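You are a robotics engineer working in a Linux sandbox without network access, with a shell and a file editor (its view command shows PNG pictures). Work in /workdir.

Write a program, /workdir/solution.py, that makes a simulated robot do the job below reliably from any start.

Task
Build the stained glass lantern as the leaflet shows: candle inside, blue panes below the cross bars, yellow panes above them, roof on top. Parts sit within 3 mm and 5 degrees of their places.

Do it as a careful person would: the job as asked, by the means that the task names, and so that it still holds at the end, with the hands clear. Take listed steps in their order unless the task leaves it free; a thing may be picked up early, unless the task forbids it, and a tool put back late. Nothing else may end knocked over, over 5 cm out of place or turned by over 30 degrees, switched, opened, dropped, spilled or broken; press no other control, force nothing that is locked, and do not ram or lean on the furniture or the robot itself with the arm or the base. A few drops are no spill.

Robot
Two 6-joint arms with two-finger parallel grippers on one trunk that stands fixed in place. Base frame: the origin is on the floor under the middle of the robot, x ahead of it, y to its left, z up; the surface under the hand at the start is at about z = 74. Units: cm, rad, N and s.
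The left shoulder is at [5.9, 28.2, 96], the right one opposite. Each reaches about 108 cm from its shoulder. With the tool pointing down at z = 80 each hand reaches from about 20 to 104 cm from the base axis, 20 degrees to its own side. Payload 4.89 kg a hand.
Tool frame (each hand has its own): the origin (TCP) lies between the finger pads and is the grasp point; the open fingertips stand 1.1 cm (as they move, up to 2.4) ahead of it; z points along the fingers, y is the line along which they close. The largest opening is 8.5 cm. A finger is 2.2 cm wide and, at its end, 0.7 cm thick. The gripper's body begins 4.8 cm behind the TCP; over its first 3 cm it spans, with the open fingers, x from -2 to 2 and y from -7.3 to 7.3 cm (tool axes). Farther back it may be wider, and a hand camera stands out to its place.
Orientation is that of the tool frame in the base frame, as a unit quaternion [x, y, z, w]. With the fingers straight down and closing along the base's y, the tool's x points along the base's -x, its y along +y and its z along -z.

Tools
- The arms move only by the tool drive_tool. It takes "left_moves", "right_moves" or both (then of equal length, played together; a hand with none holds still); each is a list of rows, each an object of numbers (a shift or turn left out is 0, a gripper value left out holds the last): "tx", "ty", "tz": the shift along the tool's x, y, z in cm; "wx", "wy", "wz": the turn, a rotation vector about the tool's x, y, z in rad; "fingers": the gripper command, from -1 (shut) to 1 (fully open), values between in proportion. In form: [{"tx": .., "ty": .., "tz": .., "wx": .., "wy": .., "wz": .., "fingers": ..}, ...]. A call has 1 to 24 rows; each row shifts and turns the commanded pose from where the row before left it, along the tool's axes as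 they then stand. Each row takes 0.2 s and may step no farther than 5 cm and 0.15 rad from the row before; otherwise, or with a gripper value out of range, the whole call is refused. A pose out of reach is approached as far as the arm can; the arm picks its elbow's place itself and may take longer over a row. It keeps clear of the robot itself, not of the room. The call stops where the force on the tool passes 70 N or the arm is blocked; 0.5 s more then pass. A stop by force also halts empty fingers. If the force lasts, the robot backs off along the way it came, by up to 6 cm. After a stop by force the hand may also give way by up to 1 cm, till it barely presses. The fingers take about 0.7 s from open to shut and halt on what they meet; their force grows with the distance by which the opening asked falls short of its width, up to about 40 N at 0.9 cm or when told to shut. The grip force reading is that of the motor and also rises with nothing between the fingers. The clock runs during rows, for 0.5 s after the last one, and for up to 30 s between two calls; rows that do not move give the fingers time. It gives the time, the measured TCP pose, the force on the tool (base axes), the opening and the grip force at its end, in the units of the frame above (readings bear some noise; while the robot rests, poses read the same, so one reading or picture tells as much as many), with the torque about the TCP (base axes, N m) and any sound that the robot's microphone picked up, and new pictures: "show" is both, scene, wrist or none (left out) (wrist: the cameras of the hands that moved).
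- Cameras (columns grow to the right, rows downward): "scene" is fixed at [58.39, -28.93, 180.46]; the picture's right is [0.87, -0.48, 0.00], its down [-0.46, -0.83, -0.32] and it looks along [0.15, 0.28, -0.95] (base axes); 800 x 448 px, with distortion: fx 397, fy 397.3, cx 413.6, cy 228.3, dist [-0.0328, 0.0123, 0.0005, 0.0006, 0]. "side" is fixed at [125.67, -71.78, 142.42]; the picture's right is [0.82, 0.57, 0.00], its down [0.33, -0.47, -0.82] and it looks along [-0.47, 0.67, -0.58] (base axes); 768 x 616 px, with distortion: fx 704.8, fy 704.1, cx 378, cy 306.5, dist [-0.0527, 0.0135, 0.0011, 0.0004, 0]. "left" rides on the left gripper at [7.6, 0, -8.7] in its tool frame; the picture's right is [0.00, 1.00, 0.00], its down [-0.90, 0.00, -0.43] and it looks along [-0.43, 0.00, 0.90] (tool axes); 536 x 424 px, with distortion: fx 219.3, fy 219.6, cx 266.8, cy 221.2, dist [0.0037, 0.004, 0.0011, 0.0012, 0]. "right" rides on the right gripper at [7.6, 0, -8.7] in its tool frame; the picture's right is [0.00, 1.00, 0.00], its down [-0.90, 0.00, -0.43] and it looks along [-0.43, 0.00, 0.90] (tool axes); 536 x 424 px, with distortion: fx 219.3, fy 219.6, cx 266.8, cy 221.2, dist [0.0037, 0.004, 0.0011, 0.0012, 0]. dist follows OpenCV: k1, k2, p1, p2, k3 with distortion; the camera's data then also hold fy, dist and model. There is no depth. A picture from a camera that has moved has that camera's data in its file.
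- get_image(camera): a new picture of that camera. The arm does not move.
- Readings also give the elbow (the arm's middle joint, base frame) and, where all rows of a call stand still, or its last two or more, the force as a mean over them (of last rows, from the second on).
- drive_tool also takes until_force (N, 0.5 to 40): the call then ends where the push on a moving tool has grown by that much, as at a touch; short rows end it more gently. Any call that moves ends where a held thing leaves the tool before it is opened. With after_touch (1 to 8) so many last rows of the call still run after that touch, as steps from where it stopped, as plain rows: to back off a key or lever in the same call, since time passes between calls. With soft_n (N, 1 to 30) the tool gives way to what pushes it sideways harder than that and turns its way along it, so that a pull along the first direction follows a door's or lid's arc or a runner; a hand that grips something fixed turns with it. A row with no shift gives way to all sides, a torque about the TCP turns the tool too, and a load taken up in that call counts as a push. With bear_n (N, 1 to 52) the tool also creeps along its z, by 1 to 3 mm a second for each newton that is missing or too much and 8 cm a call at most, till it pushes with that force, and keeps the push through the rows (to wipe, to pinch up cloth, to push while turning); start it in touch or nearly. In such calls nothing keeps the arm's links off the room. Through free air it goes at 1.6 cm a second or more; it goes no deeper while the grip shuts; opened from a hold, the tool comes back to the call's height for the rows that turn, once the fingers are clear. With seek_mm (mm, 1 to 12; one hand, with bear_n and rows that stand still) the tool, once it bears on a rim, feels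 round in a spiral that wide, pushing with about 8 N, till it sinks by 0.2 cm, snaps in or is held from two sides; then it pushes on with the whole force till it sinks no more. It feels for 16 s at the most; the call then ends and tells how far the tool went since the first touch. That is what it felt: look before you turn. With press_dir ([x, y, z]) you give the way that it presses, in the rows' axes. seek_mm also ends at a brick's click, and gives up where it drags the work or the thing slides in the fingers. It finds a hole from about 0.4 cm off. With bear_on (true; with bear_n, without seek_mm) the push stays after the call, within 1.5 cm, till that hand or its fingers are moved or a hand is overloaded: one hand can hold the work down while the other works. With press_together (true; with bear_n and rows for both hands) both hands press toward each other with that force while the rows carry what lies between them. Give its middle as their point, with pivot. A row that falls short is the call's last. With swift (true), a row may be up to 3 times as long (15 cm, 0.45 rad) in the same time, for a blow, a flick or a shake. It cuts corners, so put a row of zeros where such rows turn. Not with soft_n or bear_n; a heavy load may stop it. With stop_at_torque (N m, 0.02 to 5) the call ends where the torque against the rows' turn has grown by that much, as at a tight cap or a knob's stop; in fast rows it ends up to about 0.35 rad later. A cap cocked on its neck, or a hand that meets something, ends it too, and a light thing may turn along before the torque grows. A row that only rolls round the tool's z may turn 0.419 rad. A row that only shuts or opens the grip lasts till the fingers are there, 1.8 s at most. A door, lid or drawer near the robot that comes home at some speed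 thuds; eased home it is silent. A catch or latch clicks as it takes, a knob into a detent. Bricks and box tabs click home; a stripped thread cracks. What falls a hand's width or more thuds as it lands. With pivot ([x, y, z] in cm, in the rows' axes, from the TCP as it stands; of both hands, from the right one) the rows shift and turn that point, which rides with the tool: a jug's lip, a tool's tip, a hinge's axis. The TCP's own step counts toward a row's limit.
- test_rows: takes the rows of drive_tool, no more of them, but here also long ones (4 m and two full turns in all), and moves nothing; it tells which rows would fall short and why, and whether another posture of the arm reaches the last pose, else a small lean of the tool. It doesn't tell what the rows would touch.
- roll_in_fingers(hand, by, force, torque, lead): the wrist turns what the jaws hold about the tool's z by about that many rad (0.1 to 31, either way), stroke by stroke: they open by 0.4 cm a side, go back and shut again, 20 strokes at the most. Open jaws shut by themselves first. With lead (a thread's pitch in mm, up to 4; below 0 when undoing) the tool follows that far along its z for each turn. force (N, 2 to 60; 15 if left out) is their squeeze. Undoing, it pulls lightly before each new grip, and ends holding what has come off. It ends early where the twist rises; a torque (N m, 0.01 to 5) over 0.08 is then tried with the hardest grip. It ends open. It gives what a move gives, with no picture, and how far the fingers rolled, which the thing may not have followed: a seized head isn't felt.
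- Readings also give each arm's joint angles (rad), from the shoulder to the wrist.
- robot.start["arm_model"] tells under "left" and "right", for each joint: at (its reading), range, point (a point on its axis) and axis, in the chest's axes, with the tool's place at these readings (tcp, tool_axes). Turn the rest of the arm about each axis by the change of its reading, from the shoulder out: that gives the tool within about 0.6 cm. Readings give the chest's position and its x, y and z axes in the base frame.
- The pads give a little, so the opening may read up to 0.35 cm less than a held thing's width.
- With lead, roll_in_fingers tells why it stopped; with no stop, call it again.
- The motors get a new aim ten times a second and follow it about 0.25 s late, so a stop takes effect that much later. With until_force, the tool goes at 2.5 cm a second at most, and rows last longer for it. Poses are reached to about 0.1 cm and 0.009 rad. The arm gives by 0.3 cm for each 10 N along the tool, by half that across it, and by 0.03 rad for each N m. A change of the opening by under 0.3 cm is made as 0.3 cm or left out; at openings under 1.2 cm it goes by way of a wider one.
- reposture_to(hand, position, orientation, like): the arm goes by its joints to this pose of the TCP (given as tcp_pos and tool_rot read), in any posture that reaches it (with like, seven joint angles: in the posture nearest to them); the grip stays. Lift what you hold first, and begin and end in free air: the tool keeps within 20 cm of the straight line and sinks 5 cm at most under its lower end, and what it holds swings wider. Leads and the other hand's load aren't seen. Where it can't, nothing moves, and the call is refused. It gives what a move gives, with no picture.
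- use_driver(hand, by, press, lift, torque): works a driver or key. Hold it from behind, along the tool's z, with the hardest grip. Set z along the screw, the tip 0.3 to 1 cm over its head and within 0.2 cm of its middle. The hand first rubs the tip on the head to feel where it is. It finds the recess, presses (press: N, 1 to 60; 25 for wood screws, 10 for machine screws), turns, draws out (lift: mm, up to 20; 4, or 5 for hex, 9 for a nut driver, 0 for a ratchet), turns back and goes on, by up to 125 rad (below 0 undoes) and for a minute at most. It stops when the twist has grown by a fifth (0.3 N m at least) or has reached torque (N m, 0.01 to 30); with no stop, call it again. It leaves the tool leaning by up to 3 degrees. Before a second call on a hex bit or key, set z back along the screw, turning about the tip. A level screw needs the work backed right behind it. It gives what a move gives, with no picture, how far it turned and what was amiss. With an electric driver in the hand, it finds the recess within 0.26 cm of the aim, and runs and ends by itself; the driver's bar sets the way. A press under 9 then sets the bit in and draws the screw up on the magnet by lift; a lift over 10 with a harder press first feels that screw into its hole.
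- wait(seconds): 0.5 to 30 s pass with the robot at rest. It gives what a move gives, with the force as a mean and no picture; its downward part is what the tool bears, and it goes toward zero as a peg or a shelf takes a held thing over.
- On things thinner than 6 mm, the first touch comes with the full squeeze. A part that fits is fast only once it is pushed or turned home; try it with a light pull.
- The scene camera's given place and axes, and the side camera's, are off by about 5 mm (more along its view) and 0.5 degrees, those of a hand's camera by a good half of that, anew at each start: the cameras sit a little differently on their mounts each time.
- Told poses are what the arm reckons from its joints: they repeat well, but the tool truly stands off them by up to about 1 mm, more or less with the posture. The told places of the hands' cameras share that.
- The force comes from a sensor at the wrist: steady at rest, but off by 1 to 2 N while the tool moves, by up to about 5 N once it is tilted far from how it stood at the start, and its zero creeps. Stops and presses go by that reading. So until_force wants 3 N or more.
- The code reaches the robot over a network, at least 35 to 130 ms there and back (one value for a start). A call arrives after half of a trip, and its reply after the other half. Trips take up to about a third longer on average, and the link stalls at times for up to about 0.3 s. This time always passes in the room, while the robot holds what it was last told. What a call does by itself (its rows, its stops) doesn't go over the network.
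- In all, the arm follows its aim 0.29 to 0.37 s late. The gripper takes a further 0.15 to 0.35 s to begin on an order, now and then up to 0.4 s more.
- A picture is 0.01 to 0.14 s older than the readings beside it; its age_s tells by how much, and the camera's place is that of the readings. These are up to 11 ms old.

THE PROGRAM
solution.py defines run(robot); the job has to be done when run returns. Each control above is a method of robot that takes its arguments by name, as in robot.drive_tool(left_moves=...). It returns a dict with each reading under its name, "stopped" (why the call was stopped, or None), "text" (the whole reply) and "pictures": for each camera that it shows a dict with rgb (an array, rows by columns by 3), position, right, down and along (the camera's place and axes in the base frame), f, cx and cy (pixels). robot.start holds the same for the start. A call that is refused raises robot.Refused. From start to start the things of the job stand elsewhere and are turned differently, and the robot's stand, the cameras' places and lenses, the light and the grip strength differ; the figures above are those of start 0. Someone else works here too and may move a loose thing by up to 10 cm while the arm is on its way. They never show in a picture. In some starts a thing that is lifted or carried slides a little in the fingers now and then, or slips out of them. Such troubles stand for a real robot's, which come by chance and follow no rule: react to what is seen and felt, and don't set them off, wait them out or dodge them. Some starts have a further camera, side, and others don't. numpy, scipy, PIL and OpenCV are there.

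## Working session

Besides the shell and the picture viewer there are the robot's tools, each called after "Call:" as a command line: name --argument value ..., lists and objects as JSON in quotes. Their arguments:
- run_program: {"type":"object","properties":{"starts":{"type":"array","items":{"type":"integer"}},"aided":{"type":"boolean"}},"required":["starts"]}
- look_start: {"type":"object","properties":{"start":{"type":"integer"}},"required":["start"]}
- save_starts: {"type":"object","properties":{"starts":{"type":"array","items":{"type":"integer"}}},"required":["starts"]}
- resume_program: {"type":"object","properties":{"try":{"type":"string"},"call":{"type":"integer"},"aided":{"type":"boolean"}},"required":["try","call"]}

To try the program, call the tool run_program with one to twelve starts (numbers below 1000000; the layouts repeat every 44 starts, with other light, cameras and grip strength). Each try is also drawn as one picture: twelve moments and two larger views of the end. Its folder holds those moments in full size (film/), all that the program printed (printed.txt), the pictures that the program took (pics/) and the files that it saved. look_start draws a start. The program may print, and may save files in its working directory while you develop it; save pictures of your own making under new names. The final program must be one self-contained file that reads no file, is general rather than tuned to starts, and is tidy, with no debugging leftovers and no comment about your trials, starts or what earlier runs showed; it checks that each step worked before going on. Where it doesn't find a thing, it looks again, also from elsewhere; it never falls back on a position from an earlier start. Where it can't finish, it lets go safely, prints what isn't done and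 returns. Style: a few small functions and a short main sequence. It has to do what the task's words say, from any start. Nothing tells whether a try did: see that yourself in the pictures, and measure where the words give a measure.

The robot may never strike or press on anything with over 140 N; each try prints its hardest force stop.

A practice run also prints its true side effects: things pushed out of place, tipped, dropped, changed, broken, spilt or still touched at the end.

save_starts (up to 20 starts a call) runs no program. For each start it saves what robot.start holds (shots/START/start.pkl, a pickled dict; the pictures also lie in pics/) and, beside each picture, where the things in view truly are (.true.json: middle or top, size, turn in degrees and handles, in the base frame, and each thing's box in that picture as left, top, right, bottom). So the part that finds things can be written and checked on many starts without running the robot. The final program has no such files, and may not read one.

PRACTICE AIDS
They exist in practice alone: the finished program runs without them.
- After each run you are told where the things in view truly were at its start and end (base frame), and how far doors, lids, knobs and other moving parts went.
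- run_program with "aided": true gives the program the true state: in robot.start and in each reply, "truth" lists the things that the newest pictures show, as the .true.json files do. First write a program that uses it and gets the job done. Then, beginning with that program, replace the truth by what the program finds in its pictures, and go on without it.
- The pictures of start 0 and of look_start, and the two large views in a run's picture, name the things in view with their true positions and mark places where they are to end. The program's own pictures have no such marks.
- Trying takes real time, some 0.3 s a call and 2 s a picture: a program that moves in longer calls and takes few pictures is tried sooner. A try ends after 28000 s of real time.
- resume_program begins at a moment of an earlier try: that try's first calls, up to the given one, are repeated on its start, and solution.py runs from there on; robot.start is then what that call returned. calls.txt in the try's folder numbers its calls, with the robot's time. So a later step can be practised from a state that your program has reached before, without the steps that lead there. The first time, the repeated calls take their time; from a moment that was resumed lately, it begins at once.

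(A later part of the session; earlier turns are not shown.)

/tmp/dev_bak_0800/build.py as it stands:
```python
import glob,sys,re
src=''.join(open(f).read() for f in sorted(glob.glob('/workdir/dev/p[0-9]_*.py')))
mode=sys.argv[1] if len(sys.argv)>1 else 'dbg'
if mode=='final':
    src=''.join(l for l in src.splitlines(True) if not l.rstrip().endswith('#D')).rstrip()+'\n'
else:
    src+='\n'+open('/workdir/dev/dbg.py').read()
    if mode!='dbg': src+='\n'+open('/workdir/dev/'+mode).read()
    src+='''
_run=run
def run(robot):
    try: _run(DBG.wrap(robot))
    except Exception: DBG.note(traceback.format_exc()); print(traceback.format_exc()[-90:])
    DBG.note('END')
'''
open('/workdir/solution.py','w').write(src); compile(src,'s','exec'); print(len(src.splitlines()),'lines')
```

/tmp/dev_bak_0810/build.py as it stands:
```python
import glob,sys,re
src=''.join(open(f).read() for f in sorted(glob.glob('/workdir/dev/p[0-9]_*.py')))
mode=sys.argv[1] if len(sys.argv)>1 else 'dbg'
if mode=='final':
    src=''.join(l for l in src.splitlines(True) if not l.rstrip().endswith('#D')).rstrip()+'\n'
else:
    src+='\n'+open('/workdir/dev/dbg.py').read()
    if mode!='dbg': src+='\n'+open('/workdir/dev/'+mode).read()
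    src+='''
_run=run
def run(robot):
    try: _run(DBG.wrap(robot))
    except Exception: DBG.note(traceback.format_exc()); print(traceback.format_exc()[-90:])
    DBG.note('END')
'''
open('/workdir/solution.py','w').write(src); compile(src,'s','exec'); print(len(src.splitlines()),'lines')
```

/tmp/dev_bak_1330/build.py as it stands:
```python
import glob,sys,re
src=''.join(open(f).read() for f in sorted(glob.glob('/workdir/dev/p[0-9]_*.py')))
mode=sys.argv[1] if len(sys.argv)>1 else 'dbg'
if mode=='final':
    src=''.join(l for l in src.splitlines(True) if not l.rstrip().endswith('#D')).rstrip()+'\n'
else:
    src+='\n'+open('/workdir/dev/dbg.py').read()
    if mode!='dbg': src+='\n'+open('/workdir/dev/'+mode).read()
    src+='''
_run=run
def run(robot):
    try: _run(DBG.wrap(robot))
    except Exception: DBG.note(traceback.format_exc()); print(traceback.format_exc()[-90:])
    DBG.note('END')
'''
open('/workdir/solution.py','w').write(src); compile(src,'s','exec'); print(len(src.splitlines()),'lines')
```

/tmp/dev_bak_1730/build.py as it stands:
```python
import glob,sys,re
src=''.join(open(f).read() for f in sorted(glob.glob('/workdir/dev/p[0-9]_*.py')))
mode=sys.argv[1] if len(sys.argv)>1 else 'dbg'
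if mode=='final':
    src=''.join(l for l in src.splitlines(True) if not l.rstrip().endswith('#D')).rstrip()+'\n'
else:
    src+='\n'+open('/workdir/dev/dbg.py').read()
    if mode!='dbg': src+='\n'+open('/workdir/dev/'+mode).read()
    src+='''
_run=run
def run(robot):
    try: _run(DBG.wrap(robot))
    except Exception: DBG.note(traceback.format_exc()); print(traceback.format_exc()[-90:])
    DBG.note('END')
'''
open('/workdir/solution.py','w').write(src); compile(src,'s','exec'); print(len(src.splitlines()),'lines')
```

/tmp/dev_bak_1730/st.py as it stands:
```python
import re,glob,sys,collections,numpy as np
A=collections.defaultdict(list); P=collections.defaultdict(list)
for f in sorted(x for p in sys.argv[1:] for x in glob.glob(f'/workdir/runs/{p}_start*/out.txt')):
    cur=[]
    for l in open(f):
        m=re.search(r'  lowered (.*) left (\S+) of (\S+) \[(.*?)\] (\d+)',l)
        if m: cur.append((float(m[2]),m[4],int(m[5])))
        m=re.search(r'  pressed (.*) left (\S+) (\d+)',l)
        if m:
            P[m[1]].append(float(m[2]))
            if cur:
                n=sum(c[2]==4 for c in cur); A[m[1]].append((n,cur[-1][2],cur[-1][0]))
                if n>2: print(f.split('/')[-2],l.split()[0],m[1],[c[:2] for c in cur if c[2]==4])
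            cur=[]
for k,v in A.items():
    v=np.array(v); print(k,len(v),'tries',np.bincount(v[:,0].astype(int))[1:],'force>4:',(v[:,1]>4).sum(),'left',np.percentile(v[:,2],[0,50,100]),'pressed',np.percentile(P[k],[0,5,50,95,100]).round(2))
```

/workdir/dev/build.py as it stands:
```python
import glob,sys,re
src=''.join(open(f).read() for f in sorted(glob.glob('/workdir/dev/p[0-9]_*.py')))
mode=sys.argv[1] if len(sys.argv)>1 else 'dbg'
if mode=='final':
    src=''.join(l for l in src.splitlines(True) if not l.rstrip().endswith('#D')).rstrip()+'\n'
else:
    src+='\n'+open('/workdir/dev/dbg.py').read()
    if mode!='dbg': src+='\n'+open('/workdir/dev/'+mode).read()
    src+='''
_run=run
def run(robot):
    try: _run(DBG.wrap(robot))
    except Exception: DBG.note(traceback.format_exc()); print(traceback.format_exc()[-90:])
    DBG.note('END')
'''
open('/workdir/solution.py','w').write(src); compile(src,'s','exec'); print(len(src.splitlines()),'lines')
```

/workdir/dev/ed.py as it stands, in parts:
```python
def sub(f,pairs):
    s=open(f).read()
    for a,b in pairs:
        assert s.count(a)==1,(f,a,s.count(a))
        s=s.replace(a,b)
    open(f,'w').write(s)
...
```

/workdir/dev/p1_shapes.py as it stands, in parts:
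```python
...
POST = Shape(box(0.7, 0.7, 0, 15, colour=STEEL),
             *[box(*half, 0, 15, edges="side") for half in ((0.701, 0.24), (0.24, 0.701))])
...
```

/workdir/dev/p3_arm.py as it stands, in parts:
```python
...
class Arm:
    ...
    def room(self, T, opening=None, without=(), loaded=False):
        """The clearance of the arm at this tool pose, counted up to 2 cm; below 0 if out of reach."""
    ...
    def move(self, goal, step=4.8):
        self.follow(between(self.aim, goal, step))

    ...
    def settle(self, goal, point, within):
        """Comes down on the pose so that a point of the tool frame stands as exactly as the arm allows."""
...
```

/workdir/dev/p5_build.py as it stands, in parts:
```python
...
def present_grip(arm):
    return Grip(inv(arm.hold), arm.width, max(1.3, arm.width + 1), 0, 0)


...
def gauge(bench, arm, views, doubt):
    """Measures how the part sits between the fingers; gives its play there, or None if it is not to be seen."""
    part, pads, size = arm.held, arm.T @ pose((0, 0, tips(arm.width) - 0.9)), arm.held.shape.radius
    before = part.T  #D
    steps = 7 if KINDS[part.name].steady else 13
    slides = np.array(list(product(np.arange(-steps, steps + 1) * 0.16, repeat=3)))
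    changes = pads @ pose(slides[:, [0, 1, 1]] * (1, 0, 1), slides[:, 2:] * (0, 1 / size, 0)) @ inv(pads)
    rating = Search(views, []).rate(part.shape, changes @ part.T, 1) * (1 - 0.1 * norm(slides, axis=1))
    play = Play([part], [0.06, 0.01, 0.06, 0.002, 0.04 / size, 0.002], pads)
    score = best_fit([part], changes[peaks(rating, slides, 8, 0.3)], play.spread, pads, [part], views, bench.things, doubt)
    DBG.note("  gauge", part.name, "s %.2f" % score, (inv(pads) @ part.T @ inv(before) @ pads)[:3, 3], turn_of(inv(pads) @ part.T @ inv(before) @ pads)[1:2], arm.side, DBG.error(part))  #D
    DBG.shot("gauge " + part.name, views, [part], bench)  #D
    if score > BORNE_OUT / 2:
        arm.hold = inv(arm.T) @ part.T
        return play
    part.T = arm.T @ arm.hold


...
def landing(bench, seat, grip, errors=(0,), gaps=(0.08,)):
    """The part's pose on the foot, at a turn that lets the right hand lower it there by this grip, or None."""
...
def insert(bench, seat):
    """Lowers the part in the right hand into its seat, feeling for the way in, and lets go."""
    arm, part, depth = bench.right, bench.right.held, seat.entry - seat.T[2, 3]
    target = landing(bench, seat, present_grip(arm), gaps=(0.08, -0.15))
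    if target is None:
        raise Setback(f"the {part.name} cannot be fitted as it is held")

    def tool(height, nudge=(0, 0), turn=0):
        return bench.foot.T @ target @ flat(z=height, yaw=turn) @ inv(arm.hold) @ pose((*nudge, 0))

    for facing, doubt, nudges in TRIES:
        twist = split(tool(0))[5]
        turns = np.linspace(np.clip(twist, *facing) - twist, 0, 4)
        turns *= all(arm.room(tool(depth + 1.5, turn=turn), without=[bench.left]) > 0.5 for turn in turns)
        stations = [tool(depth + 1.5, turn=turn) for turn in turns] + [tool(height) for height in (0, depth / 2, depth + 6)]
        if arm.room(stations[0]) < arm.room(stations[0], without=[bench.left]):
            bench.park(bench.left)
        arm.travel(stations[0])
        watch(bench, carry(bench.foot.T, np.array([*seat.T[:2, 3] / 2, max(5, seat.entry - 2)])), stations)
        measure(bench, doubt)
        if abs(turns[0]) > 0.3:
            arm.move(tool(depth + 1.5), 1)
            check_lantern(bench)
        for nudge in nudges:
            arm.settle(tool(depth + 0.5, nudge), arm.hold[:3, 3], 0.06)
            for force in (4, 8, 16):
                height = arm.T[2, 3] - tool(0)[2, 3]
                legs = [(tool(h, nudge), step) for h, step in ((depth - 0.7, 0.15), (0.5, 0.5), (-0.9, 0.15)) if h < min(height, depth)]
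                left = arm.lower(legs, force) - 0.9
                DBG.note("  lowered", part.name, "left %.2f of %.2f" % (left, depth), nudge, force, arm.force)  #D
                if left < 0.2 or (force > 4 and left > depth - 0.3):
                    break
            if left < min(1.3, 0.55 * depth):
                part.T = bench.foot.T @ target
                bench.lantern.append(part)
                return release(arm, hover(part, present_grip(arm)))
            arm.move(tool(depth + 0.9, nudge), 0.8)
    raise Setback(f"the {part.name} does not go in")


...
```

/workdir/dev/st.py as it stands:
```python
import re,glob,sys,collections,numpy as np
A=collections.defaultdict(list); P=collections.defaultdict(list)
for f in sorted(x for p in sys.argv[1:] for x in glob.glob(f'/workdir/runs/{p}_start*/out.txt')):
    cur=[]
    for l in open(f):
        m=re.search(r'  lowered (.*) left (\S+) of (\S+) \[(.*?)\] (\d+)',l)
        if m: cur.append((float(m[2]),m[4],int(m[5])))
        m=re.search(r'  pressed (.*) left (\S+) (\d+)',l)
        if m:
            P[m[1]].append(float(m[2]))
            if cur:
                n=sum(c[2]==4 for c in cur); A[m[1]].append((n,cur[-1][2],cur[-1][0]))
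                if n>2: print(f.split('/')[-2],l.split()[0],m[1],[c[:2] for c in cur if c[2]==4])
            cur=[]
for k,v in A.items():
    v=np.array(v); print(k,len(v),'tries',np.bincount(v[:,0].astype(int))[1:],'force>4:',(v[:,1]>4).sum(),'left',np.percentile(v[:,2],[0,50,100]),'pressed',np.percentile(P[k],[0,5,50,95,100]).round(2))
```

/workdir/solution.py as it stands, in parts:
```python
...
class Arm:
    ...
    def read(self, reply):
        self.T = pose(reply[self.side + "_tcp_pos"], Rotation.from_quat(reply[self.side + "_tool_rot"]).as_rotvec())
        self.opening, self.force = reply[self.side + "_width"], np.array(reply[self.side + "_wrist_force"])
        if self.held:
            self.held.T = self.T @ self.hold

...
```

```bash
cd /workdir; grep -h "lowered post" runs/01[3467]_*/out.txt | awk '{print $7}' | sort -n | uniq -c | awk '{printf "%s:%s ", $2,$1}'; echo; grep -n "install post\|gauge post\|lowered post\|hand over post\|DROP post\|measure post" runs/017_start78/out.txt runs/017_start76/out.txt | cut -c1-190
```

```text
-0.19:1 -0.05:2 -0.04:3 -0.03:5 -0.02:3 -0.01:2 -0.00:5 0.00:8 0.01:5 0.02:9 0.03:7 0.04:8 0.05:6 0.06:1 0.07:1 0.08:1 0.10:2 0.12:1 0.17:1 0.19:1 0.21:3 0.28:3 0.40:3 0.63:1 0.64:2 1.19:2 1.20:1 1.24:3 1.29:3 1.30:3 1.35:1 1.46:1 1.72:3 1.74:1 1.75:3 1.76:2 2.70:2 2.71:2 2.73:2 2.82:1 3.04:1 3.07:1 3.09:1 
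runs/017_start78/out.txt:105:94 176s c36 install post [ 71.3  -43.82  82.1 ] to [-3.8 -3.8  0.8]
runs/017_start78/out.txt:117:107 201s c39   gauge post s 0.61 [-0.052 -0.004 -0.003] [0.003] right [ERR [-0.078  0.057 -0.006]]
runs/017_start78/out.txt:118:107 201s c39   measure post [ERR [-0.072  0.054  0.001]] [ERR [-0.022  0.009  0.   ]]
runs/017_start78/out.txt:121:110 210s c39   lowered post left 0.04 of 2.40 [0 0] 4 [-0.7  0.   1.6]
runs/017_start78/out.txt:127:118 224s c39 install post [ 71.34 -50.6   82.1 ] to [ 3.8 -3.8  0.8]
runs/017_start78/out.txt:134:126 243s c43 DROP post right [ 81.06 -15.62  92.64]
runs/017_start78/out.txt:183:173 350s c84 install post [ 84.47 -21.29  77.88] by right 2
runs/017_start78/out.txt:196:191 374s c86   gauge post s 0.46 [ 0.026 -0.01  -0.052] [0.002] right [ERR [0.472 0.223 0.139]]
runs/017_start78/out.txt:198:193 379s c86  hand over post to left at [74.87  0.92 84.54] [ERR [0.472 0.223 0.139]]
runs/017_start78/out.txt:204:205 401s c87   gauge post s 0.37 [ 0.005 -0.016 -0.011] [-0.] left [ERR [ 0.148 -0.111  0.413]]
runs/017_start78/out.txt:206:207 404s c87  hand over post to right at [67.55  1.39 86.91] [ERR [ 0.148 -0.111  0.413]]
runs/017_start78/out.txt:217:218 426s c90   gauge post s 0.55 [ 0.106 -0.008  0.002] [-0.003] right [ERR [-0.03   0.01   0.387]]
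runs/017_start78/out.txt:218:218 426s c90   measure post [ERR [-0.038  0.01   0.348]] [ERR [-0.006 -0.006  0.   ]]
runs/017_start78/out.txt:221:221 435s c90   lowered post left 0.40 of 2.40 [0 0] 4 [ 0.1 -0.9  0.3]
runs/017_start78/out.txt:223:222 436s c90   lowered post left 0.40 of 2.40 [0 0] 8 [ 0.3 -0.7  0.5]
runs/017_start78/out.txt:225:223 439s c90   lowered post left 0.40 of 2.40 [0 0] 16 [ 0.  -0.7  0.9]
runs/017_start78/out.txt:231:231 453s c90 install post [ 78.32 -43.84  82.1 ] to [-3.8  3.8  0.8]
runs/017_start78/out.txt:238:239 469s c91 DROP post right [ 76.34 -35.59  88.8 ]
runs/017_start78/out.txt:285:283 554s c129 install post [ 78.34 -50.64  82.1 ] to [-3.8  3.8  0.8]
runs/017_start78/out.txt:300:296 586s c132   gauge post s 0.57 [ 0.055 -0.01  -0.022] [-0.003] right [ERR [-0.075  0.081  0.193]]
runs/017_start78/out.txt:301:296 586s c132   measure post [ERR [-0.071  0.077  0.202]] [ERR [-0.018  0.042  0.   ]]
runs/017_start78/out.txt:304:300 596s c132   lowered post left 0.17 of 2.40 [0 0] 4 [-0.7 -0.6  0.5]
runs/017_start78/out.txt:311:309 612s c133 install post [ 72.84 -33.89  75.3 ] by left 1
runs/017_start78/out.txt:320:317 630s c137 DROP post left [ 73.01 -33.88  81.62]
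runs/017_start78/out.txt:373:365 734s c176 install post [ 71.9  -36.17  75.3 ] by left 1
runs/017_start78/out.txt:381:378 757s c180   gauge post s 0.42 [-0.002 -0.024  0.067] [0.008] left [ERR [ 0.066 -0.936  0.763]]
runs/017_start78/out.txt:383:380 762s c180  hand over post to right at [68.07 -6.74 84.26] [ERR [ 0.066 -0.936  0.763]]
runs/017_start78/out.txt:394:392 782s c182   gauge post s 0.48 [ 0.097  0.004 -0.006] [0.003] right [ERR [0.01 0.09 1.28]]
runs/017_start78/out.txt:395:392 782s c183   measure post [ERR [-0.05  0.1   1.28]] [ERR [0.022 0.055 0.   ]]
runs/017_start78/out.txt:398:395 790s c183   lowered post left 1.24 of 2.40 [0 0] 4 [-1.1 -0.3  1.1]
runs/017_start78/out.txt:400:396 791s c183   lowered post left 1.24 of 2.40 [0 0] 8 [-0.9 -0.5  0.9]
runs/017_start78/out.txt:402:397 793s c183   lowered post left 1.24 of 2.40 [0 0] 16 [-1.  -0.4  1.7]
runs/017_start76/out.txt:175:152 289s c61 install post [ 71.14 -43.54  82.1 ] to [-3.8 -3.8  0.8]
runs/017_start76/out.txt:188:165 313s c64   gauge post s 0.50 [0.055 0.008 0.002] [0.002] right [ERR [ 0.086 -0.014  0.008]]
runs/017_start76/out.txt:189:165 313s c64   measure post [ERR [ 0.087 -0.015  0.006]] [ERR [ 0.151 -0.037  0.   ]]
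runs/017_start76/out.txt:192:170 325s c64   lowered post left -0.00 of 2.40 [0 0] 4 [ 0.1 -0.2  0.7]
runs/017_start76/out.txt:199:178 339s c64 install post [ 71.11 -50.32  82.1 ] to [ 3.8 -3.8  0.8]
runs/017_start76/out.txt:206:186 359s c71 DROP post right [ 74.14 -40.59  90.66]
runs/017_start76/out.txt:257:234 449s c110 install post [ 78.12 -43.09  82.1 ] to [ 3.8 -3.8  0.8]
runs/017_start76/out.txt:270:248 484s c114   gauge post s 0.53 [ 0.071  0.002 -0.031] [0.002] right [ERR [ 0.114  0.002 -0.049]]
runs/017_start76/out.txt:271:248 484s c115   measure post [ERR [ 0.12  -0.002 -0.022]] [ERR [ 0.134 -0.021 -0.   ]]
runs/017_start76/out.txt:274:253 495s c115   lowered post left 0.19 of 2.40 [0 0] 4 [ 0.  -0.6  1. ]
runs/017_start76/out.txt:281:261 509s c115 install post [ 78.19 -50.29  82.1 ] to [-3.8  3.8  0.8]
runs/017_start76/out.txt:295:273 531s c118   gauge post s 0.49 [ 0.022  0.01  -0.009] [0.003] right [ERR [ 0.058 -0.048  0.089]]
runs/017_start76/out.txt:296:273 531s c118   measure post [ERR [ 0.056 -0.043  0.094]] [ERR [ 0.14  -0.021 -0.   ]]
runs/017_start76/out.txt:299:278 543s c118   lowered post left 0.02 of 2.40 [0 0] 4 [ 0.5 -0.3  1. ]
runs/017_start76/out.txt:306:287 559s c119 install post [ 71.61 -40.82  77.09] by right 2
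runs/017_start76/out.txt:313:294 573s c119 DROP post right [ 71.58 -40.78  82.67]
runs/017_start76/out.txt:367:341 670s c152 install post [ 68.53 -40.88  75.3 ] by right 2
runs/017_start76/out.txt:376:353 692s c154   gauge post s 0.49 [ 0.008  0.007 -0.066] [0.006] right [ERR [ 0.081 -0.092  0.046]]
runs/017_start76/out.txt:380:356 698s c154  hand over post to left at [70.08 -0.09 82.55] [ERR [ 0.081 -0.092  0.046]]
runs/017_start76/out.txt:388:367 722s c155   gauge post s 0.33 [-0.012 -0.02  -0.039] [-0.] left [ERR [-0.109  0.007  0.152]]
runs/017_start76/out.txt:390:369 726s c155  hand over post to right at [71.59  1.41 89.75] [ERR [-0.109  0.007  0.152]]
runs/017_start76/out.txt:403:381 749s c158   gauge post s 0.38 [-0.18  0.01 -1.11] [-0.043] right [ERR [0.05 0.03 1.25]]
runs/017_start76/out.txt:404:381 749s c158   measure post [ERR [0.04 0.04 1.24]] [ERR [ 0.146 -0.006 -0.   ]]
runs/017_start76/out.txt:407:383 756s c158   lowered post left 1.20 of 2.40 [0 0] 4 [ 0.1 -1.3  0.8]
runs/017_start76/out.txt:409:384 757s c158   lowered post left 1.19 of 2.40 [0 0] 8 [ 0.1 -0.7  1.2]
runs/017_start76/out.txt:411:385 759s c158   lowered post left 1.19 of 2.40 [0 0] 16 [ 0.4 -0.8  1.5]
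```

```bash
cd /workdir/dev; cat ed.py; python - <<'E'
from ed import *
sub('p5_build.py',[
("""    slides = np.array(list(product(np.arange(-steps, steps + 1) * 0.16, repeat=3)))
""","""    slides = np.array(list(product(np.arange(-steps, steps + 1) * 0.16, repeat=3)))
    if part.shape is POST:  # pictures hardly tell how far a post has slid lengthwise
        slides = slides[abs(slides[:, :2] @ arm.hold[[0, 2], 2]) < 0.1]
"""),
("""    target = landing(bench, seat, present_grip(arm), gaps=(0.08, -0.15))
""","""    sag = 1.5 * (part.shape is POST)  # it may hang this much lower than it seems to
    over, target = depth + sag + 0.5, landing(bench, seat, present_grip(arm), gaps=(0.08, -0.15))
"""),
("all(arm.room(tool(depth + 1.5, turn=turn), without","all(arm.room(tool(over + 1, turn=turn), without"),
("stations = [tool(depth + 1.5, turn=turn) for turn in turns]","stations = [tool(over + 1, turn=turn) for turn in turns]"),
("max(5, seat.entry - 2)])), stations)","max(5, seat.entry - 2) + sag])), stations)"),
("arm.move(tool(depth + 1.5), 1)","arm.move(tool(over + 1), 1)"),
("arm.settle(tool(depth + 0.5, nudge)","arm.settle(tool(over, nudge)"),
("if left < min(1.3, 0.55 * depth):","if left < min(1.3, 0.55 * depth) + 0.45 * sag:"),
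("arm.move(tool(depth + 0.9, nudge), 0.8)","arm.move(tool(over + 0.4, nudge), 0.8)"),
])
E
(python rm.py 017_83:92,116,155 017_76:381 017_78:392 > /tmp/rm1.txt 2>&1 &  python mock.py 0 1 2 > /tmp/m1.txt 2>&1; wait); cat /tmp/rm1.txt; tail -8 /tmp/m1.txt
```

```text
def sub(f,pairs):
    s=open(f).read()
    for a,b in pairs:
        assert s.count(a)==1,(f,a,s.count(a))
        s=s.replace(a,b)
    open(f,'w').write(s)
def cut(f,a,b,new):
    s=open(f).read(); i=s.index(a); j=s.index(b,i) if b else len(s)
    open(f,'w').write(s[:i]+new+s[j:])
== 017_83
Traceback (most recent call last):
  File "/workdir/dev/rm.py", line 24, in <module>
    b,V,part=setup(r,k); before=part.middle
             ~~~~~^^^^^
  File "/workdir/dev/rm.py", line 12, in setup
    tag,_,things,shown,lan=r.shot(k-1); assert tag=='locate foot'
                                               ^^^^^^^^^^^^^^^^^^
AssertionError
0 ok 20 sim 923 calls 438 cpu 44 6 1 
1 ok 20 sim 907 calls 434 cpu 42 6 1 
2 ok 20 sim 896 calls 423 cpu 35 5 1 
```

```bash
cd /workdir/dev; sed -i "s/tag,_,things,shown,lan=r.shot(k-1); assert tag=='locate foot'/tag,_,things,shown,lan=r.shot(max(j for j in range(k) if r.shots[j][2]=='locate foot'))/" rm.py
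(python rm.py 017_83:92,116,155,190,212,289 017_76:165,248,273,381 017_78:107,218,296,392 017_82:150,226,353,448 > /tmp/rm1.txt 2>&1 &  python mock.py 3 4 5 6 > /tmp/m1.txt 2>&1; wait); cat /tmp/rm1.txt; tail -8 /tmp/m1.txt
```

```text
== 017_83
92 post shift [ 0.09 -0.05 -0.  ] err [ 0.01  0.11 -1.74]
116 post shift [-0.42  0.02 -0.  ] err [-0.18  0.14 -1.83]
155 post differs [ 0.02  0.   -1.42]
190 post shift [ 0.03 -0.   -0.02] err [-0.04  0.02  0.05]
212 post shift [ 0.07 -0.02 -0.03] err [ 0.1   0.04 -0.05]
289 post shift [ 0.01 -0.   -0.03] err [-0.01  0.04 -0.05]
== 017_76
165 post shift [0.06 0.01 0.  ] err [ 0.07  0.   -0.01]
248 post shift [ 0.07 -0.   -0.06] err [0.02 0.01 0.02]
273 post shift [ 0.04  0.02 -0.01] err [ 0.1   0.05 -0.09]
381 post shift [-0.4  0.   0. ] err [ 0.07  0.01 -0.13]
== 017_78
107 post shift [-0.04 -0.01 -0.01] err [ 0.06  0.03 -0.  ]
218 post shift [ 0.1  -0.02  0.04] err [ 0.04  0.01 -0.35]
296 post shift [ 0.03 -0.02 -0.03] err [ 0.06  0.02 -0.2 ]
392 post shift [ 0.17  0.01 -0.01] err [ 0.08  0.02 -1.28]
== 017_82
150 post shift [ 0.05 -0.04 -0.06] err [ 0.   -0.02 -0.11]
226 post shift [-0.02 -0.02 -0.01] err [-0.01 -0.02 -0.03]
353 post shift [ 0.14 -0.03 -0.03] err [-0.01  0.01 -0.03]
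448 post shift [ 0.52 -0.02 -0.04] err [-0.02 -0.03 -0.18]
17 rms [0.069 0.049 0.697]
3 ok 20 sim 848 calls 403 cpu 36 5 0 
4 ok 20 sim 850 calls 401 cpu 31 3 2 
5 ok 20 sim 912 calls 425 cpu 53 6 0 
6 ok 20 sim 884 calls 415 cpu 42 5 1 
```

```bash
cd /workdir/dev; python build.py dbg; python -c "import ast;ast.parse(open('/workdir/solution.py').read())"; wc -l ../solution.py; tail -30 ../solution.py
```

```text
1763 lines
1763 ../solution.py
    def note(s,*a):
        f=lambda x: np.array2string(x,precision=3 if np.abs(x).max(initial=0)<1 else 2) if isinstance(x,np.ndarray) else ('['+' '.join(map(f,x))+']' if isinstance(x,(list,tuple)) else str(x))
        print('%d %.0fs c%.0f'%(s.n,s.t,time.process_time()-s.c0),*map(f,a),file=s.out)
    def put(s,x): pickle.dump(x,s.log); s.log.flush()
    def view(s,v,pic):
        v.n=s.n
        s.put(('view',s.n,v.arm.side,{k:x for k,x in pic.items() if k!='rgb'},[(h.T,o) for h,o in zip(v.hands,(v.arm.opening,v.arm.other.opening))],pic and s.truth))
    def drive(s,arm,rep,opt):
        miss=arm.T[:3,3]-arm.aim[:3,3]
        extra=[l for l in rep['text'].split('\n') if not l.startswith(('left_','right_','chest','t:','left joints','right joints')) and 'changed by as much' not in l]
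        if opt or rep['stopped'] or extra or norm(miss)>.2: s.note('   drive',arm.side[0],arm.T[:3,3],'miss',miss,'F',arm.force,'w',arm.opening,'STOP' if rep['stopped'] else '',*[e[:260] for e in extra])
    def shot(s,tag,views,shown,bench):
        th=bench.things+[t for t in shown if t not in bench.things]
        s.put(('shot',s.n,tag,[(v.n,v.T,v.arm.wood) for v in views],[(t.name,s.shape(t.shape),t.T,t in shown,t in bench.lantern) for t in th]))
    def error(s,t):
        c=[np.array(x['centre']) for x in s.truth or [] if x['name'].split()[-1]==t.name.split()[-1]]
        m=t.middle
        e=min((m-x for x in c),key=norm,default=None)
        return ['ERR',e] if e is not None and norm(e)<2 else ''
    def shape(s,sh):
        for k,v in globals().items():
            if v is sh: return k
        return 'PANES[BLUE]' if sh is PANES[BLUE] else 'PANES[YELLOW]' if sh is PANES[YELLOW] else 'Shape(box(30,30,0,%g,edges=""),step=3)'%(2*sh.half[2])
DBG=Debug()

_run=run
def run(robot):
    try: _run(DBG.wrap(robot))
    except Exception: DBG.note(traceback.format_exc()); print(traceback.format_exc()[-90:])
    DBG.note('END')
```

Call:
run_program --starts '[75,79,81,88,91,103,105,114]'

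```text
start 75: the program ran to its end; ended at 1383 s after 681 calls; force stops 0; side effects: lamp post1 on the floor; picture: runs/018_start75/film.png
truly, at the start (base frame, cm): lantern foot middle [83.2, -6.2, 75.6], turned -13.0 degrees; candle sleeve middle [75.0, -19.0, 76.0], turned -90.0 degrees; battery candle middle [87.6, -35.3, 77.8], turned 123.0 degrees; corner post middle [83.0, -33.5, 82.1], turned -90.0 degrees; lantern pane middle [91.1, 26.5, 77.3], turned -91.0 degrees; lantern pane middle [80.7, 26.6, 77.3], turned -91.0 degrees; cross bar middle [90.9, 7.9, 75.1], turned -91.0 degrees; corner post middle [83.0, -40.3, 82.1], turned -90.0 degrees; lantern pane middle [91.0, 17.3, 77.3], turned -91.0 degrees; lantern pane middle [80.6, 17.4, 77.3], turned -91.0 degrees; cross bar middle [85.7, 8.0, 75.1], turned -91.0 degrees; corner post middle [76.0, -33.5, 82.1], turned -90.0 degrees; lantern pane middle [85.9, 26.6, 77.3], turned -91.0 degrees; lantern pane middle [75.5, 26.7, 77.3], turned -91.0 degrees; cross bar middle [80.5, 8.0, 75.1], turned -91.0 degrees; corner post middle [76.0, -40.3, 82.1], turned -90.0 degrees
truly, at the end (base frame, cm): lantern foot middle [80.7, -1.2, 75.6], turned -23.0 degrees; candle sleeve middle [80.7, -1.1, 78.0], turned -121.0 degrees; battery candle middle [80.7, -1.1, 80.2], turned 97.0 degrees; corner post middle [78.7, 3.9, 82.3], turned -113.0 degrees; lantern pane middle [71.9, -0.2, 74.6], turned -24.0 degrees; lantern pane middle [82.1, 29.5, 77.3], turned -92.0 degrees; cross bar middle [91.7, 10.4, 75.1], turned -91.0 degrees; corner post middle [34.0, -0.9, 0.7], turned 86.0 degrees; lantern pane middle [82.2, 2.3, 79.9], turned -24.0 degrees; lantern pane middle [81.7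, 20.3, 77.3], turned -91.0 degrees; cross bar middle [79.0, -3.9, 77.7], turned -22.0 degrees; corner post middle [85.7, 0.8, 82.3], turned -113.0 degrees; lantern pane middle [84.1, -2.7, 79.9], turned 67.0 degrees; lantern pane middle [76.9, 29.6, 77.3], turned -92.0 degrees; cross bar middle [84.0, -2.8, 83.1], turned -113.0 degrees; corner post middle [82.6, -6.3, 82.3], turned -113.0 degrees
Stopped: the foot is not where it was. Not fitted: cross bar, cross bar, yellow pane, yellow pane, yellow pane, yellow pane, roof.

start 79: the program ran to its end; ended at 1444 s after 694 calls; force stops 0; side effects: none; picture: runs/018_start79/film.png
truly, at the start (base frame, cm): lantern foot middle [84.4, -16.3, 75.6], turned -85.0 degrees; candle sleeve middle [70.7, -28.1, 76.0], turned 5.0 degrees; battery candle middle [71.5, -37.2, 77.8], turned 46.0 degrees; corner post middle [78.0, -43.5, 82.1], turned -90.0 degrees; lantern pane middle [86.3, 15.8, 77.3], turned -92.0 degrees; lantern pane middle [75.9, 16.2, 77.3], turned -92.0 degrees; cross bar middle [85.5, -2.8, 75.1], turned -92.0 degrees; corner post middle [78.0, -50.3, 82.1], turned -90.0 degrees; lantern pane middle [85.9, 6.6, 77.3], turned -92.0 degrees; lantern pane middle [75.5, 7.0, 77.3], turned -92.0 degrees; cross bar middle [80.3, -2.6, 75.1], turned -92.0 degrees; corner post middle [71.0, -43.5, 82.1], turned -90.0 degrees; lantern pane middle [81.1, 16.0, 77.3], turned -92.0 degrees; lantern pane middle [70.7, 16.4, 77.3], turned -92.0 degrees; cross bar middle [75.1, -2.4, 75.1], turned -92.0 degrees; corner post middle [71.0, -50.3, 82.1], turned -90.0 degrees
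truly, at the end (base frame, cm): lantern foot middle [82.7, -16.3, 75.6], turned -86.0 degrees; candle sleeve middle [82.7, -16.3, 78.0], turned -2.0 degrees; battery candle middle [82.6, -16.2, 80.2], turned 3.0 degrees; corner post middle [79.2, -20.4, 82.3], turned -86.0 degrees; lantern pane middle [78.9, -16.6, 79.9], turned 94.0 degrees; lantern pane middle [78.9, -16.7, 86.3], turned 94.0 degrees; cross bar middle [78.9, -16.6, 83.1], turned -86.0 degrees; corner post middle [78.6, -12.8, 82.3], turned -86.0 degrees; lantern pane middle [82.4, -12.5, 79.9], turned -176.0 degrees; lantern pane middle [83.0, -20.1, 86.3], turned -176.0 degrees; cross bar middle [82.4, -12.4, 83.1], turned 4.0 degrees; corner post middle [86.8, -19.8, 82.3], turned -86.0 degrees; lantern pane middle [83.0, -20.0, 79.9], turned 4.0 degrees; lantern pane middle [82.4, -12.5, 86.3], turned -175.0 degrees; cross bar middle [82.9, -20.1, 83.1], turned -176.0 degrees; corner post middle [86.2, -12.2, 82.3], turned -86.0 degrees
The lantern is built.

start 81: the program ran to its end; ended at 1400 s after 718 calls; force stops 0; side effects: none; picture: runs/018_start81/film.png
truly, at the start (base frame, cm): lantern foot middle [90.1, -17.1, 75.6], turned -96.0 degrees; candle sleeve middle [82.1, -29.5, 76.0], turned -90.0 degrees; battery candle middle [82.0, -36.5, 77.8], turned -90.0 degrees; corner post middle [90.0, -44.1, 82.1], turned -90.0 degrees; lantern pane middle [94.8, 16.4, 77.3], turned -90.0 degrees; lantern pane middle [84.4, 16.3, 77.3], turned -90.0 degrees; cross bar middle [92.4, 7.8, 75.1], turned -89.0 degrees; corner post middle [89.9, -50.9, 82.1], turned -90.0 degrees; lantern pane middle [94.8, 7.2, 77.3], turned -90.0 degrees; lantern pane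 middle [84.4, 7.1, 77.3], turned -90.0 degrees; cross bar middle [89.6, -1.0, 75.1], turned -120.0 degrees; corner post middle [83.0, -44.0, 82.1], turned -90.0 degrees; lantern pane middle [89.6, 16.4, 77.3], turned -90.0 degrees; lantern pane middle [79.2, 16.3, 77.3], turned -90.0 degrees; cross bar middle [84.4, -2.3, 75.1], turned -90.0 degrees; corner post middle [82.9, -50.8, 82.1], turned -90.0 degrees
truly, at the end (base frame, cm): lantern foot middle [83.2, -18.1, 75.6], turned -96.0 degrees; candle sleeve middle [83.2, -18.1, 78.0], turned -81.0 degrees; battery candle middle [83.1, -18.1, 80.2], turned -52.0 degrees; corner post middle [79.1, -21.5, 82.3], turned -96.0 degrees; lantern pane middle [79.5, -17.7, 79.9], turned -96.0 degrees; lantern pane middle [79.5, -17.7, 86.3], turned -96.0 degrees; cross bar middle [79.4, -17.6, 83.1], turned -96.0 degrees; corner post middle [79.8, -13.9, 82.3], turned -96.0 degrees; lantern pane middle [82.9, -21.9, 79.9], turned 174.0 degrees; lantern pane middle [82.9, -22.0, 86.3], turned -6.0 degrees; cross bar middle [83.6, -14.4, 83.1], turned 174.0 degrees; corner post middle [86.6, -22.3, 82.3], turned -96.0 degrees; lantern pane middle [83.7, -14.4, 79.9], turned 174.0 degrees; lantern pane middle [83.6, -14.3, 86.3], turned 174.0 degrees; cross bar middle [82.9, -21.8, 83.1], turned 174.0 degrees; corner post middle [87.4, -14.7, 82.3], turned -96.0 degrees
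The lantern is built.

start 88: the program ran to its end; ended at 1368 s after 683 calls; force stops 0; side effects: none; picture: runs/018_start88/film.png
truly, at the start (base frame, cm): lantern foot middle [88.4, -12.3, 75.6], turned 85.0 degrees; candle sleeve middle [70.8, -24.1, 76.0], turned -89.0 degrees; battery candle middle [72.1, -33.9, 77.8], turned 177.0 degrees; corner post middle [79.1, -38.4, 82.1], turned -89.0 degrees; lantern pane middle [84.8, 21.7, 77.3], turned -90.0 degrees; lantern pane middle [74.4, 21.7, 77.3], turned -90.0 degrees; cross bar middle [84.8, 3.1, 75.1], turned -90.0 degrees; corner post middle [79.2, -45.2, 82.1], turned -89.0 degrees; lantern pane middle [84.8, 12.5, 77.3], turned -90.0 degrees; lantern pane middle [74.4, 12.5, 77.3], turned -90.0 degrees; cross bar middle [77.3, 4.7, 75.1], turned 41.0 degrees; corner post middle [72.1, -38.6, 82.1], turned -89.0 degrees; lantern pane middle [79.6, 21.7, 77.3], turned -90.0 degrees; lantern pane middle [69.2, 21.7, 77.3], turned -90.0 degrees; cross bar middle [82.4, -2.7, 74.5], turned 9.0 degrees; corner post middle [72.2, -45.4, 82.1], turned -89.0 degrees
truly, at the end (base frame, cm): lantern foot middle [80.6, -12.3, 75.6], turned 84.0 degrees; candle sleeve middle [80.7, -12.3, 78.0], turned -95.0 degrees; battery candle middle [80.6, -12.2, 80.2], turned -140.0 degrees; corner post middle [76.5, -15.6, 82.3], turned -96.0 degrees; lantern pane middle [80.3, -16.0, 79.9], turned -6.0 degrees; lantern pane middle [76.9, -11.9, 86.3], turned -95.0 degrees; cross bar middle [81.0, -8.4, 83.1], turned 174.0 degrees; corner post middle [77.2, -8.1, 82.3], turned -96.0 degrees; lantern pane middle [76.8, -11.9, 79.9], turned -96.0 degrees; lantern pane middle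 [80.3, -16.0, 86.3], turned 174.0 degrees; cross bar middle [80.3, -16.0, 83.1], turned -6.0 degrees; corner post middle [84.7, -8.9, 82.3], turned -96.0 degrees; lantern pane middle [84.4, -12.6, 79.9], turned 84.0 degrees; lantern pane middle [81.0, -8.5, 86.3], turned 174.0 degrees; cross bar middle [76.9, -11.9, 83.1], turned 85.0 degrees; corner post middle [84.0, -16.4, 82.3], turned -96.0 degrees
The lantern is built.

start 91: the program ran to its end; ended at 1370 s after 676 calls; force stops 0; side effects: none; picture: runs/018_start91/film.png
truly, at the start (base frame, cm): lantern foot middle [78.5, -15.8, 75.6], turned 104.0 degrees; candle sleeve middle [70.0, -28.2, 76.0], turned -90.0 degrees; battery candle middle [82.6, -44.7, 77.8], turned 172.0 degrees; corner post middle [78.0, -42.6, 82.1], turned -90.0 degrees; lantern pane middle [84.0, 17.7, 77.3], turned -85.0 degrees; lantern pane middle [73.6, 16.8, 77.3], turned -85.0 degrees; cross bar middle [85.8, -0.8, 75.1], turned -85.0 degrees; corner post middle [78.1, -49.4, 82.1], turned -90.0 degrees; lantern pane middle [84.9, 8.6, 77.3], turned -85.0 degrees; lantern pane middle [74.5, 7.6, 77.3], turned -85.0 degrees; cross bar middle [80.6, -2.7, 75.1], turned 137.0 degrees; corner post middle [71.0, -42.7, 82.1], turned -90.0 degrees; lantern pane middle [78.8, 17.2, 77.3], turned -85.0 degrees; lantern pane middle [68.5, 16.3, 77.3], turned -85.0 degrees; cross bar middle [75.4, -1.8, 75.1], turned -85.0 degrees; corner post middle [71.1, -49.5, 82.1], turned -90.0 degrees
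truly, at the end (base frame, cm): lantern foot middle [78.5, -15.8, 75.6], turned 104.0 degrees; candle sleeve middle [78.5, -15.7, 78.0], turned -80.0 degrees; battery candle middle [78.5, -15.7, 80.2], turned 156.0 degrees; corner post middle [81.3, -11.1, 82.3], turned -76.0 degrees; lantern pane middle [77.6, -12.1, 79.9], turned -166.0 degrees; lantern pane middle [77.6, -12.0, 86.3], turned 14.0 degrees; cross bar middle [77.6, -12.0, 83.1], turned 14.0 degrees; corner post middle [73.9, -13.0, 82.3], turned -76.0 degrees; lantern pane middle [74.8, -16.7, 79.9], turned 104.0 degrees; lantern pane middle [82.2, -14.9, 86.3], turned -76.0 degrees; cross bar middle [74.8, -16.7, 83.1], turned 104.0 degrees; corner post middle [83.2, -18.5, 82.3], turned -76.0 degrees; lantern pane middle [82.2, -14.9, 79.9], turned -76.0 degrees; lantern pane middle [74.9, -16.7, 86.3], turned -76.0 degrees; cross bar middle [82.3, -14.9, 83.1], turned -76.0 degrees; corner post middle [75.8, -20.4, 82.3], turned -76.0 degrees
The lantern is built.

start 103: the program ran to its end; ended at 1605 s after 785 calls; force stops 0; side effects: none; picture: runs/018_start103/film.png
truly, at the start (base frame, cm): lantern foot middle [90.9, -12.1, 75.6], turned -88.0 degrees; candle sleeve middle [80.0, -24.0, 76.0], turned -90.0 degrees; battery candle middle [91.8, -36.0, 77.8], turned -174.0 degrees; corner post middle [88.0, -38.5, 82.1], turned -90.0 degrees; lantern pane middle [94.8, 21.7, 77.3], turned -90.0 degrees; lantern pane middle [84.4, 21.7, 77.3], turned -90.0 degrees; cross bar middle [89.6, -2.8, 74.5], turned 174.0 degrees; corner post middle [88.0, -45.3, 82.1], turned -90.0 degrees; lantern pane middle [94.8, 12.5, 77.3], turned -90.0 degrees; lantern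 pane middle [84.4, 12.5, 77.3], turned -90.0 degrees; cross bar middle [89.6, 3.1, 75.1], turned -90.0 degrees; corner post middle [81.0, -38.5, 82.1], turned -90.0 degrees; lantern pane middle [89.6, 21.7, 77.3], turned -90.0 degrees; lantern pane middle [79.2, 21.7, 77.3], turned -90.0 degrees; cross bar middle [84.4, 3.1, 75.1], turned -90.0 degrees; corner post middle [81.0, -45.3, 82.1], turned -90.0 degrees
truly, at the end (base frame, cm): lantern foot middle [81.1, -12.1, 75.6], turned -88.0 degrees; candle sleeve middle [81.1, -12.0, 78.0], turned -92.0 degrees; battery candle middle [81.1, -12.0, 80.2], turned -166.0 degrees; corner post middle [77.4, -16.0, 82.3], turned -88.0 degrees; lantern pane middle [77.4, -12.2, 79.9], turned 92.0 degrees; lantern pane middle [77.3, -12.2, 86.3], turned 92.0 degrees; cross bar middle [81.0, -8.2, 83.1], turned 2.0 degrees; corner post middle [77.2, -8.4, 82.3], turned -88.0 degrees; lantern pane middle [81.2, -15.8, 79.9], turned -178.0 degrees; lantern pane middle [81.2, -15.8, 86.3], turned -178.0 degrees; cross bar middle [77.3, -12.1, 83.1], turned 92.0 degrees; corner post middle [85.1, -15.8, 82.3], turned -89.0 degrees; lantern pane middle [81.0, -8.2, 79.9], turned 2.0 degrees; lantern pane middle [81.0, -8.3, 86.3], turned -178.0 degrees; cross bar middle [81.3, -15.8, 83.1], turned 2.0 degrees; corner post middle [84.8, -8.1, 82.3], turned -89.0 degrees
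The lantern is built.

start 105: the program ran to its end; ended at 1209 s after 618 calls; force stops 0; side effects: none; picture: runs/018_start105/film.png
truly, at the start (base frame, cm): lantern foot middle [88.7, -15.1, 75.6], turned 168.0 degrees; candle sleeve middle [70.0, -29.0, 76.0], turned -90.0 degrees; battery candle middle [83.6, -44.6, 77.8], turned -58.0 degrees; corner post middle [78.0, -43.5, 82.1], turned -90.0 degrees; lantern pane middle [84.8, 16.7, 77.3], turned -90.0 degrees; lantern pane middle [74.4, 16.7, 77.3], turned -90.0 degrees; cross bar middle [75.8, -3.1, 75.1], turned -126.0 degrees; corner post middle [78.0, -50.3, 82.1], turned -90.0 degrees; lantern pane middle [84.8, 7.5, 77.3], turned -90.0 degrees; lantern pane middle [74.4, 7.5, 77.3], turned -90.0 degrees; cross bar middle [75.1, -14.0, 74.5], turned -107.0 degrees; corner post middle [71.0, -43.5, 82.1], turned -90.0 degrees; lantern pane middle [79.6, 16.7, 77.3], turned -90.0 degrees; lantern pane middle [69.2, 16.7, 77.3], turned -90.0 degrees; cross bar middle [81.6, 2.6, 75.1], turned 92.0 degrees; corner post middle [71.0, -50.3, 82.1], turned -90.0 degrees
truly, at the end (base frame, cm): lantern foot middle [83.4, -16.2, 75.6], turned 168.0 degrees; candle sleeve middle [83.5, -16.2, 78.0], turned -81.0 degrees; battery candle middle [83.5, -16.2, 80.2], turned -84.0 degrees; corner post middle [78.9, -19.2, 82.3], turned -102.0 degrees; lantern pane middle [79.8, -15.5, 79.9], turned -102.0 degrees; lantern pane middle [79.7, -15.5, 86.3], turned 79.0 degrees; cross bar middle [82.7, -20.0, 83.1], turned 168.0 degrees; corner post middle [80.5, -11.7, 82.3], turned -102.0 degrees; lantern pane middle [84.2, -12.6, 79.9], turned 168.0 degrees; lantern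 pane middle [82.7, -20.0, 86.3], turned -12.0 degrees; cross bar middle [79.7, -15.4, 83.1], turned -102.0 degrees; corner post middle [86.3, -20.7, 82.3], turned -102.0 degrees; lantern pane middle [82.6, -20.0, 79.9], turned -12.0 degrees; lantern pane middle [84.2, -12.5, 86.3], turned -12.0 degrees; cross bar middle [84.2, -12.6, 83.1], turned 168.0 degrees; corner post middle [87.9, -13.3, 82.3], turned -102.0 degrees
The lantern is built.

start 114: the program ran to its end; ended at 1272 s after 637 calls; force stops 0; side effects: none; picture: runs/018_start114/film.png
truly, at the start (base frame, cm): lantern foot middle [86.6, -10.8, 75.6], turned -168.0 degrees; candle sleeve middle [72.0, -25.4, 76.0], turned 166.0 degrees; battery candle middle [72.5, -32.8, 77.8], turned 80.0 degrees; corner post middle [80.2, -37.8, 82.1], turned -90.0 degrees; lantern pane middle [84.8, 21.7, 77.3], turned -90.0 degrees; lantern pane middle [74.4, 21.7, 77.3], turned -90.0 degrees; cross bar middle [84.8, 3.1, 75.1], turned -90.0 degrees; corner post middle [80.2, -44.6, 82.1], turned -90.0 degrees; lantern pane middle [84.8, 12.5, 77.3], turned -90.0 degrees; lantern pane middle [74.4, 12.5, 77.3], turned -90.0 degrees; cross bar middle [79.6, 3.1, 75.1], turned -90.0 degrees; corner post middle [73.2, -37.9, 82.1], turned -90.0 degrees; lantern pane middle [79.6, 21.7, 77.3], turned -90.0 degrees; lantern pane middle [69.2, 21.7, 77.3], turned -90.0 degrees; cross bar middle [74.4, 3.1, 75.1], turned -90.0 degrees; corner post middle [73.2, -44.7, 82.1], turned -90.0 degrees
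truly, at the end (base frame, cm): lantern foot middle [80.8, -10.7, 75.6], turned -168.0 degrees; candle sleeve middle [80.8, -10.7, 78.0], turned 180.0 degrees; battery candle middle [80.8, -10.7, 80.2], turned 114.0 degrees; corner post middle [76.3, -7.7, 82.3], turned -78.0 degrees; lantern pane middle [77.1, -11.5, 79.9], turned -78.0 degrees; lantern pane middle [79.9, -7.0, 86.3], turned -169.0 degrees; cross bar middle [79.9, -7.0, 83.1], turned 11.0 degrees; corner post middle [83.7, -6.2, 82.3], turned -78.0 degrees; lantern pane middle [80.0, -7.0, 79.9], turned -168.0 degrees; lantern pane middle [84.4, -9.9, 86.3], turned 102.0 degrees; cross bar middle [77.1, -11.4, 83.1], turned -78.0 degrees; corner post middle [77.8, -15.2, 82.3], turned -78.0 degrees; lantern pane middle [84.5, -9.9, 79.9], turned -78.0 degrees; lantern pane middle [77.0, -11.5, 86.3], turned 102.0 degrees; cross bar middle [84.5, -9.9, 83.1], turned -78.0 degrees; corner post middle [85.2, -13.7, 82.3], turned -78.0 degrees
The lantern is built.
```

```bash
cd /workdir; for s in 75 79 81 88 91 103 105 114; do echo "== $s"; grep "SETBACK\|restage\|nudge\|examine" runs/018_start$s/out.txt | cut -c1-170 | head -24; done; cd dev; python st.py 018
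```

```text
== 75
315 629s c77 SETBACK the right hand finds no free way
493 978s c107 SETBACK the right hand was stopped on its way
494 982s c108  restage cross bar [77.71 16.39 75.1 ] by right to [79.01  6.1  74.6 ] [0.]
497 990s c113 SETBACK the right hand was stopped on its way
529 1053s c137 SETBACK the foot is not where it was
559 1117s c159 SETBACK the foot is not where it was
589 1183s c183 SETBACK the foot is not where it was
619 1252s c210 SETBACK the foot is not where it was
649 1314s c233 SETBACK the foot is not where it was
679 1374s c254 SETBACK the foot is not where it was
== 79
532 1094s c107 SETBACK the yellow pane slipped out of the right hand
572 1179s c141  examine yellow pane s 0.59 [70.69 16.31 77.31] tilt 1 
604 1251s c146 SETBACK the yellow pane slipped out of the right hand
644 1333s c178  examine yellow pane s 0.56 [75.88 16.12 77.3 ] tilt 0 
== 81
536 1032s c100  restage cross bar [92.31  7.87 75.1 ] by left to [85.56 -4.48 74.6 ] [0.]
== 88
178 340s c43 SETBACK the post slipped out of the right hand
222 416s c68  examine post s 0.38 [ 79.27 -45.26  82.1 ] tilt 0 
232 438s c73  examine roof s 0.57 [ 81.9  -27.36  77.92] tilt 0 
524 1048s c135  restage cross bar [82.51 -2.74 74.5 ] by right to [78.6   1.02 74.6 ] [0.]
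== 91
481 972s c104 SETBACK the yellow pane slipped out of the right hand
521 1051s c134  examine yellow pane s 0.62 [74.61  7.61 77.31] tilt 0 
556 1124s c141 SETBACK the yellow pane slipped out of the right hand
596 1204s c174  examine yellow pane s 0.62 [68.53 16.21 77.3 ] tilt 0 
== 103
515 1043s c106  restage cross bar [89.51 -2.8  74.5 ] by right to [82.36  1.08 74.6 ] [0.]
554 1127s c116  restage cross bar [89.53  3.11 75.1 ] by right to [83.86  1.08 74.6 ] [0.]
649 1326s c140 SETBACK the yellow pane slipped out of the right hand
689 1407s c167  examine yellow pane s 0.63 [79.09 21.83 77.3 ] tilt 0 
== 105
448 874s c95  restage cross bar [ 75.2  -14.18  74.5 ] by right to [80.02 -4.08 74.6 ] [0.]
== 114
153 290s c46 SETBACK the right hand finds no free way
018_start75 490 cross bar [(6.36, '0 0'), (6.31, '0.2 0'), (1.39, '-0.2 0')]
sleeve 8 tries [8] force>4: 0 left [-0.02  0.03  0.09] pressed [-0.01  0.01  0.08  0.18  0.19]
candle 8 tries [8] force>4: 0 left [-0.02   0.015  0.12 ] pressed [-0.01 -0.01  0.08  0.19  0.19]
post 32 tries [32] force>4: 1 left [-0.05   0.025  0.21 ] pressed [-0.08 -0.06 -0.    0.1   0.14]
blue pane 32 tries [32] force>4: 2 left [-0.08  0.04  0.66] pressed [-0.06 -0.05 -0.01  0.11  0.13]
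cross bar 30 tries [28  1  1] force>4: 2 left [-0.06  0.05  0.22] pressed [-0.06 -0.05  0.02  7.2   7.21]
yellow pane 28 tries [28] force>4: 1 left [-0.03  0.03  0.83] pressed [-0.08 -0.06 -0.02  0.13  0.14]
roof 7 tries [7] force>4: 0 left [0.01 0.13 0.19] pressed [0.   0.01 0.05 0.17 0.17]
```

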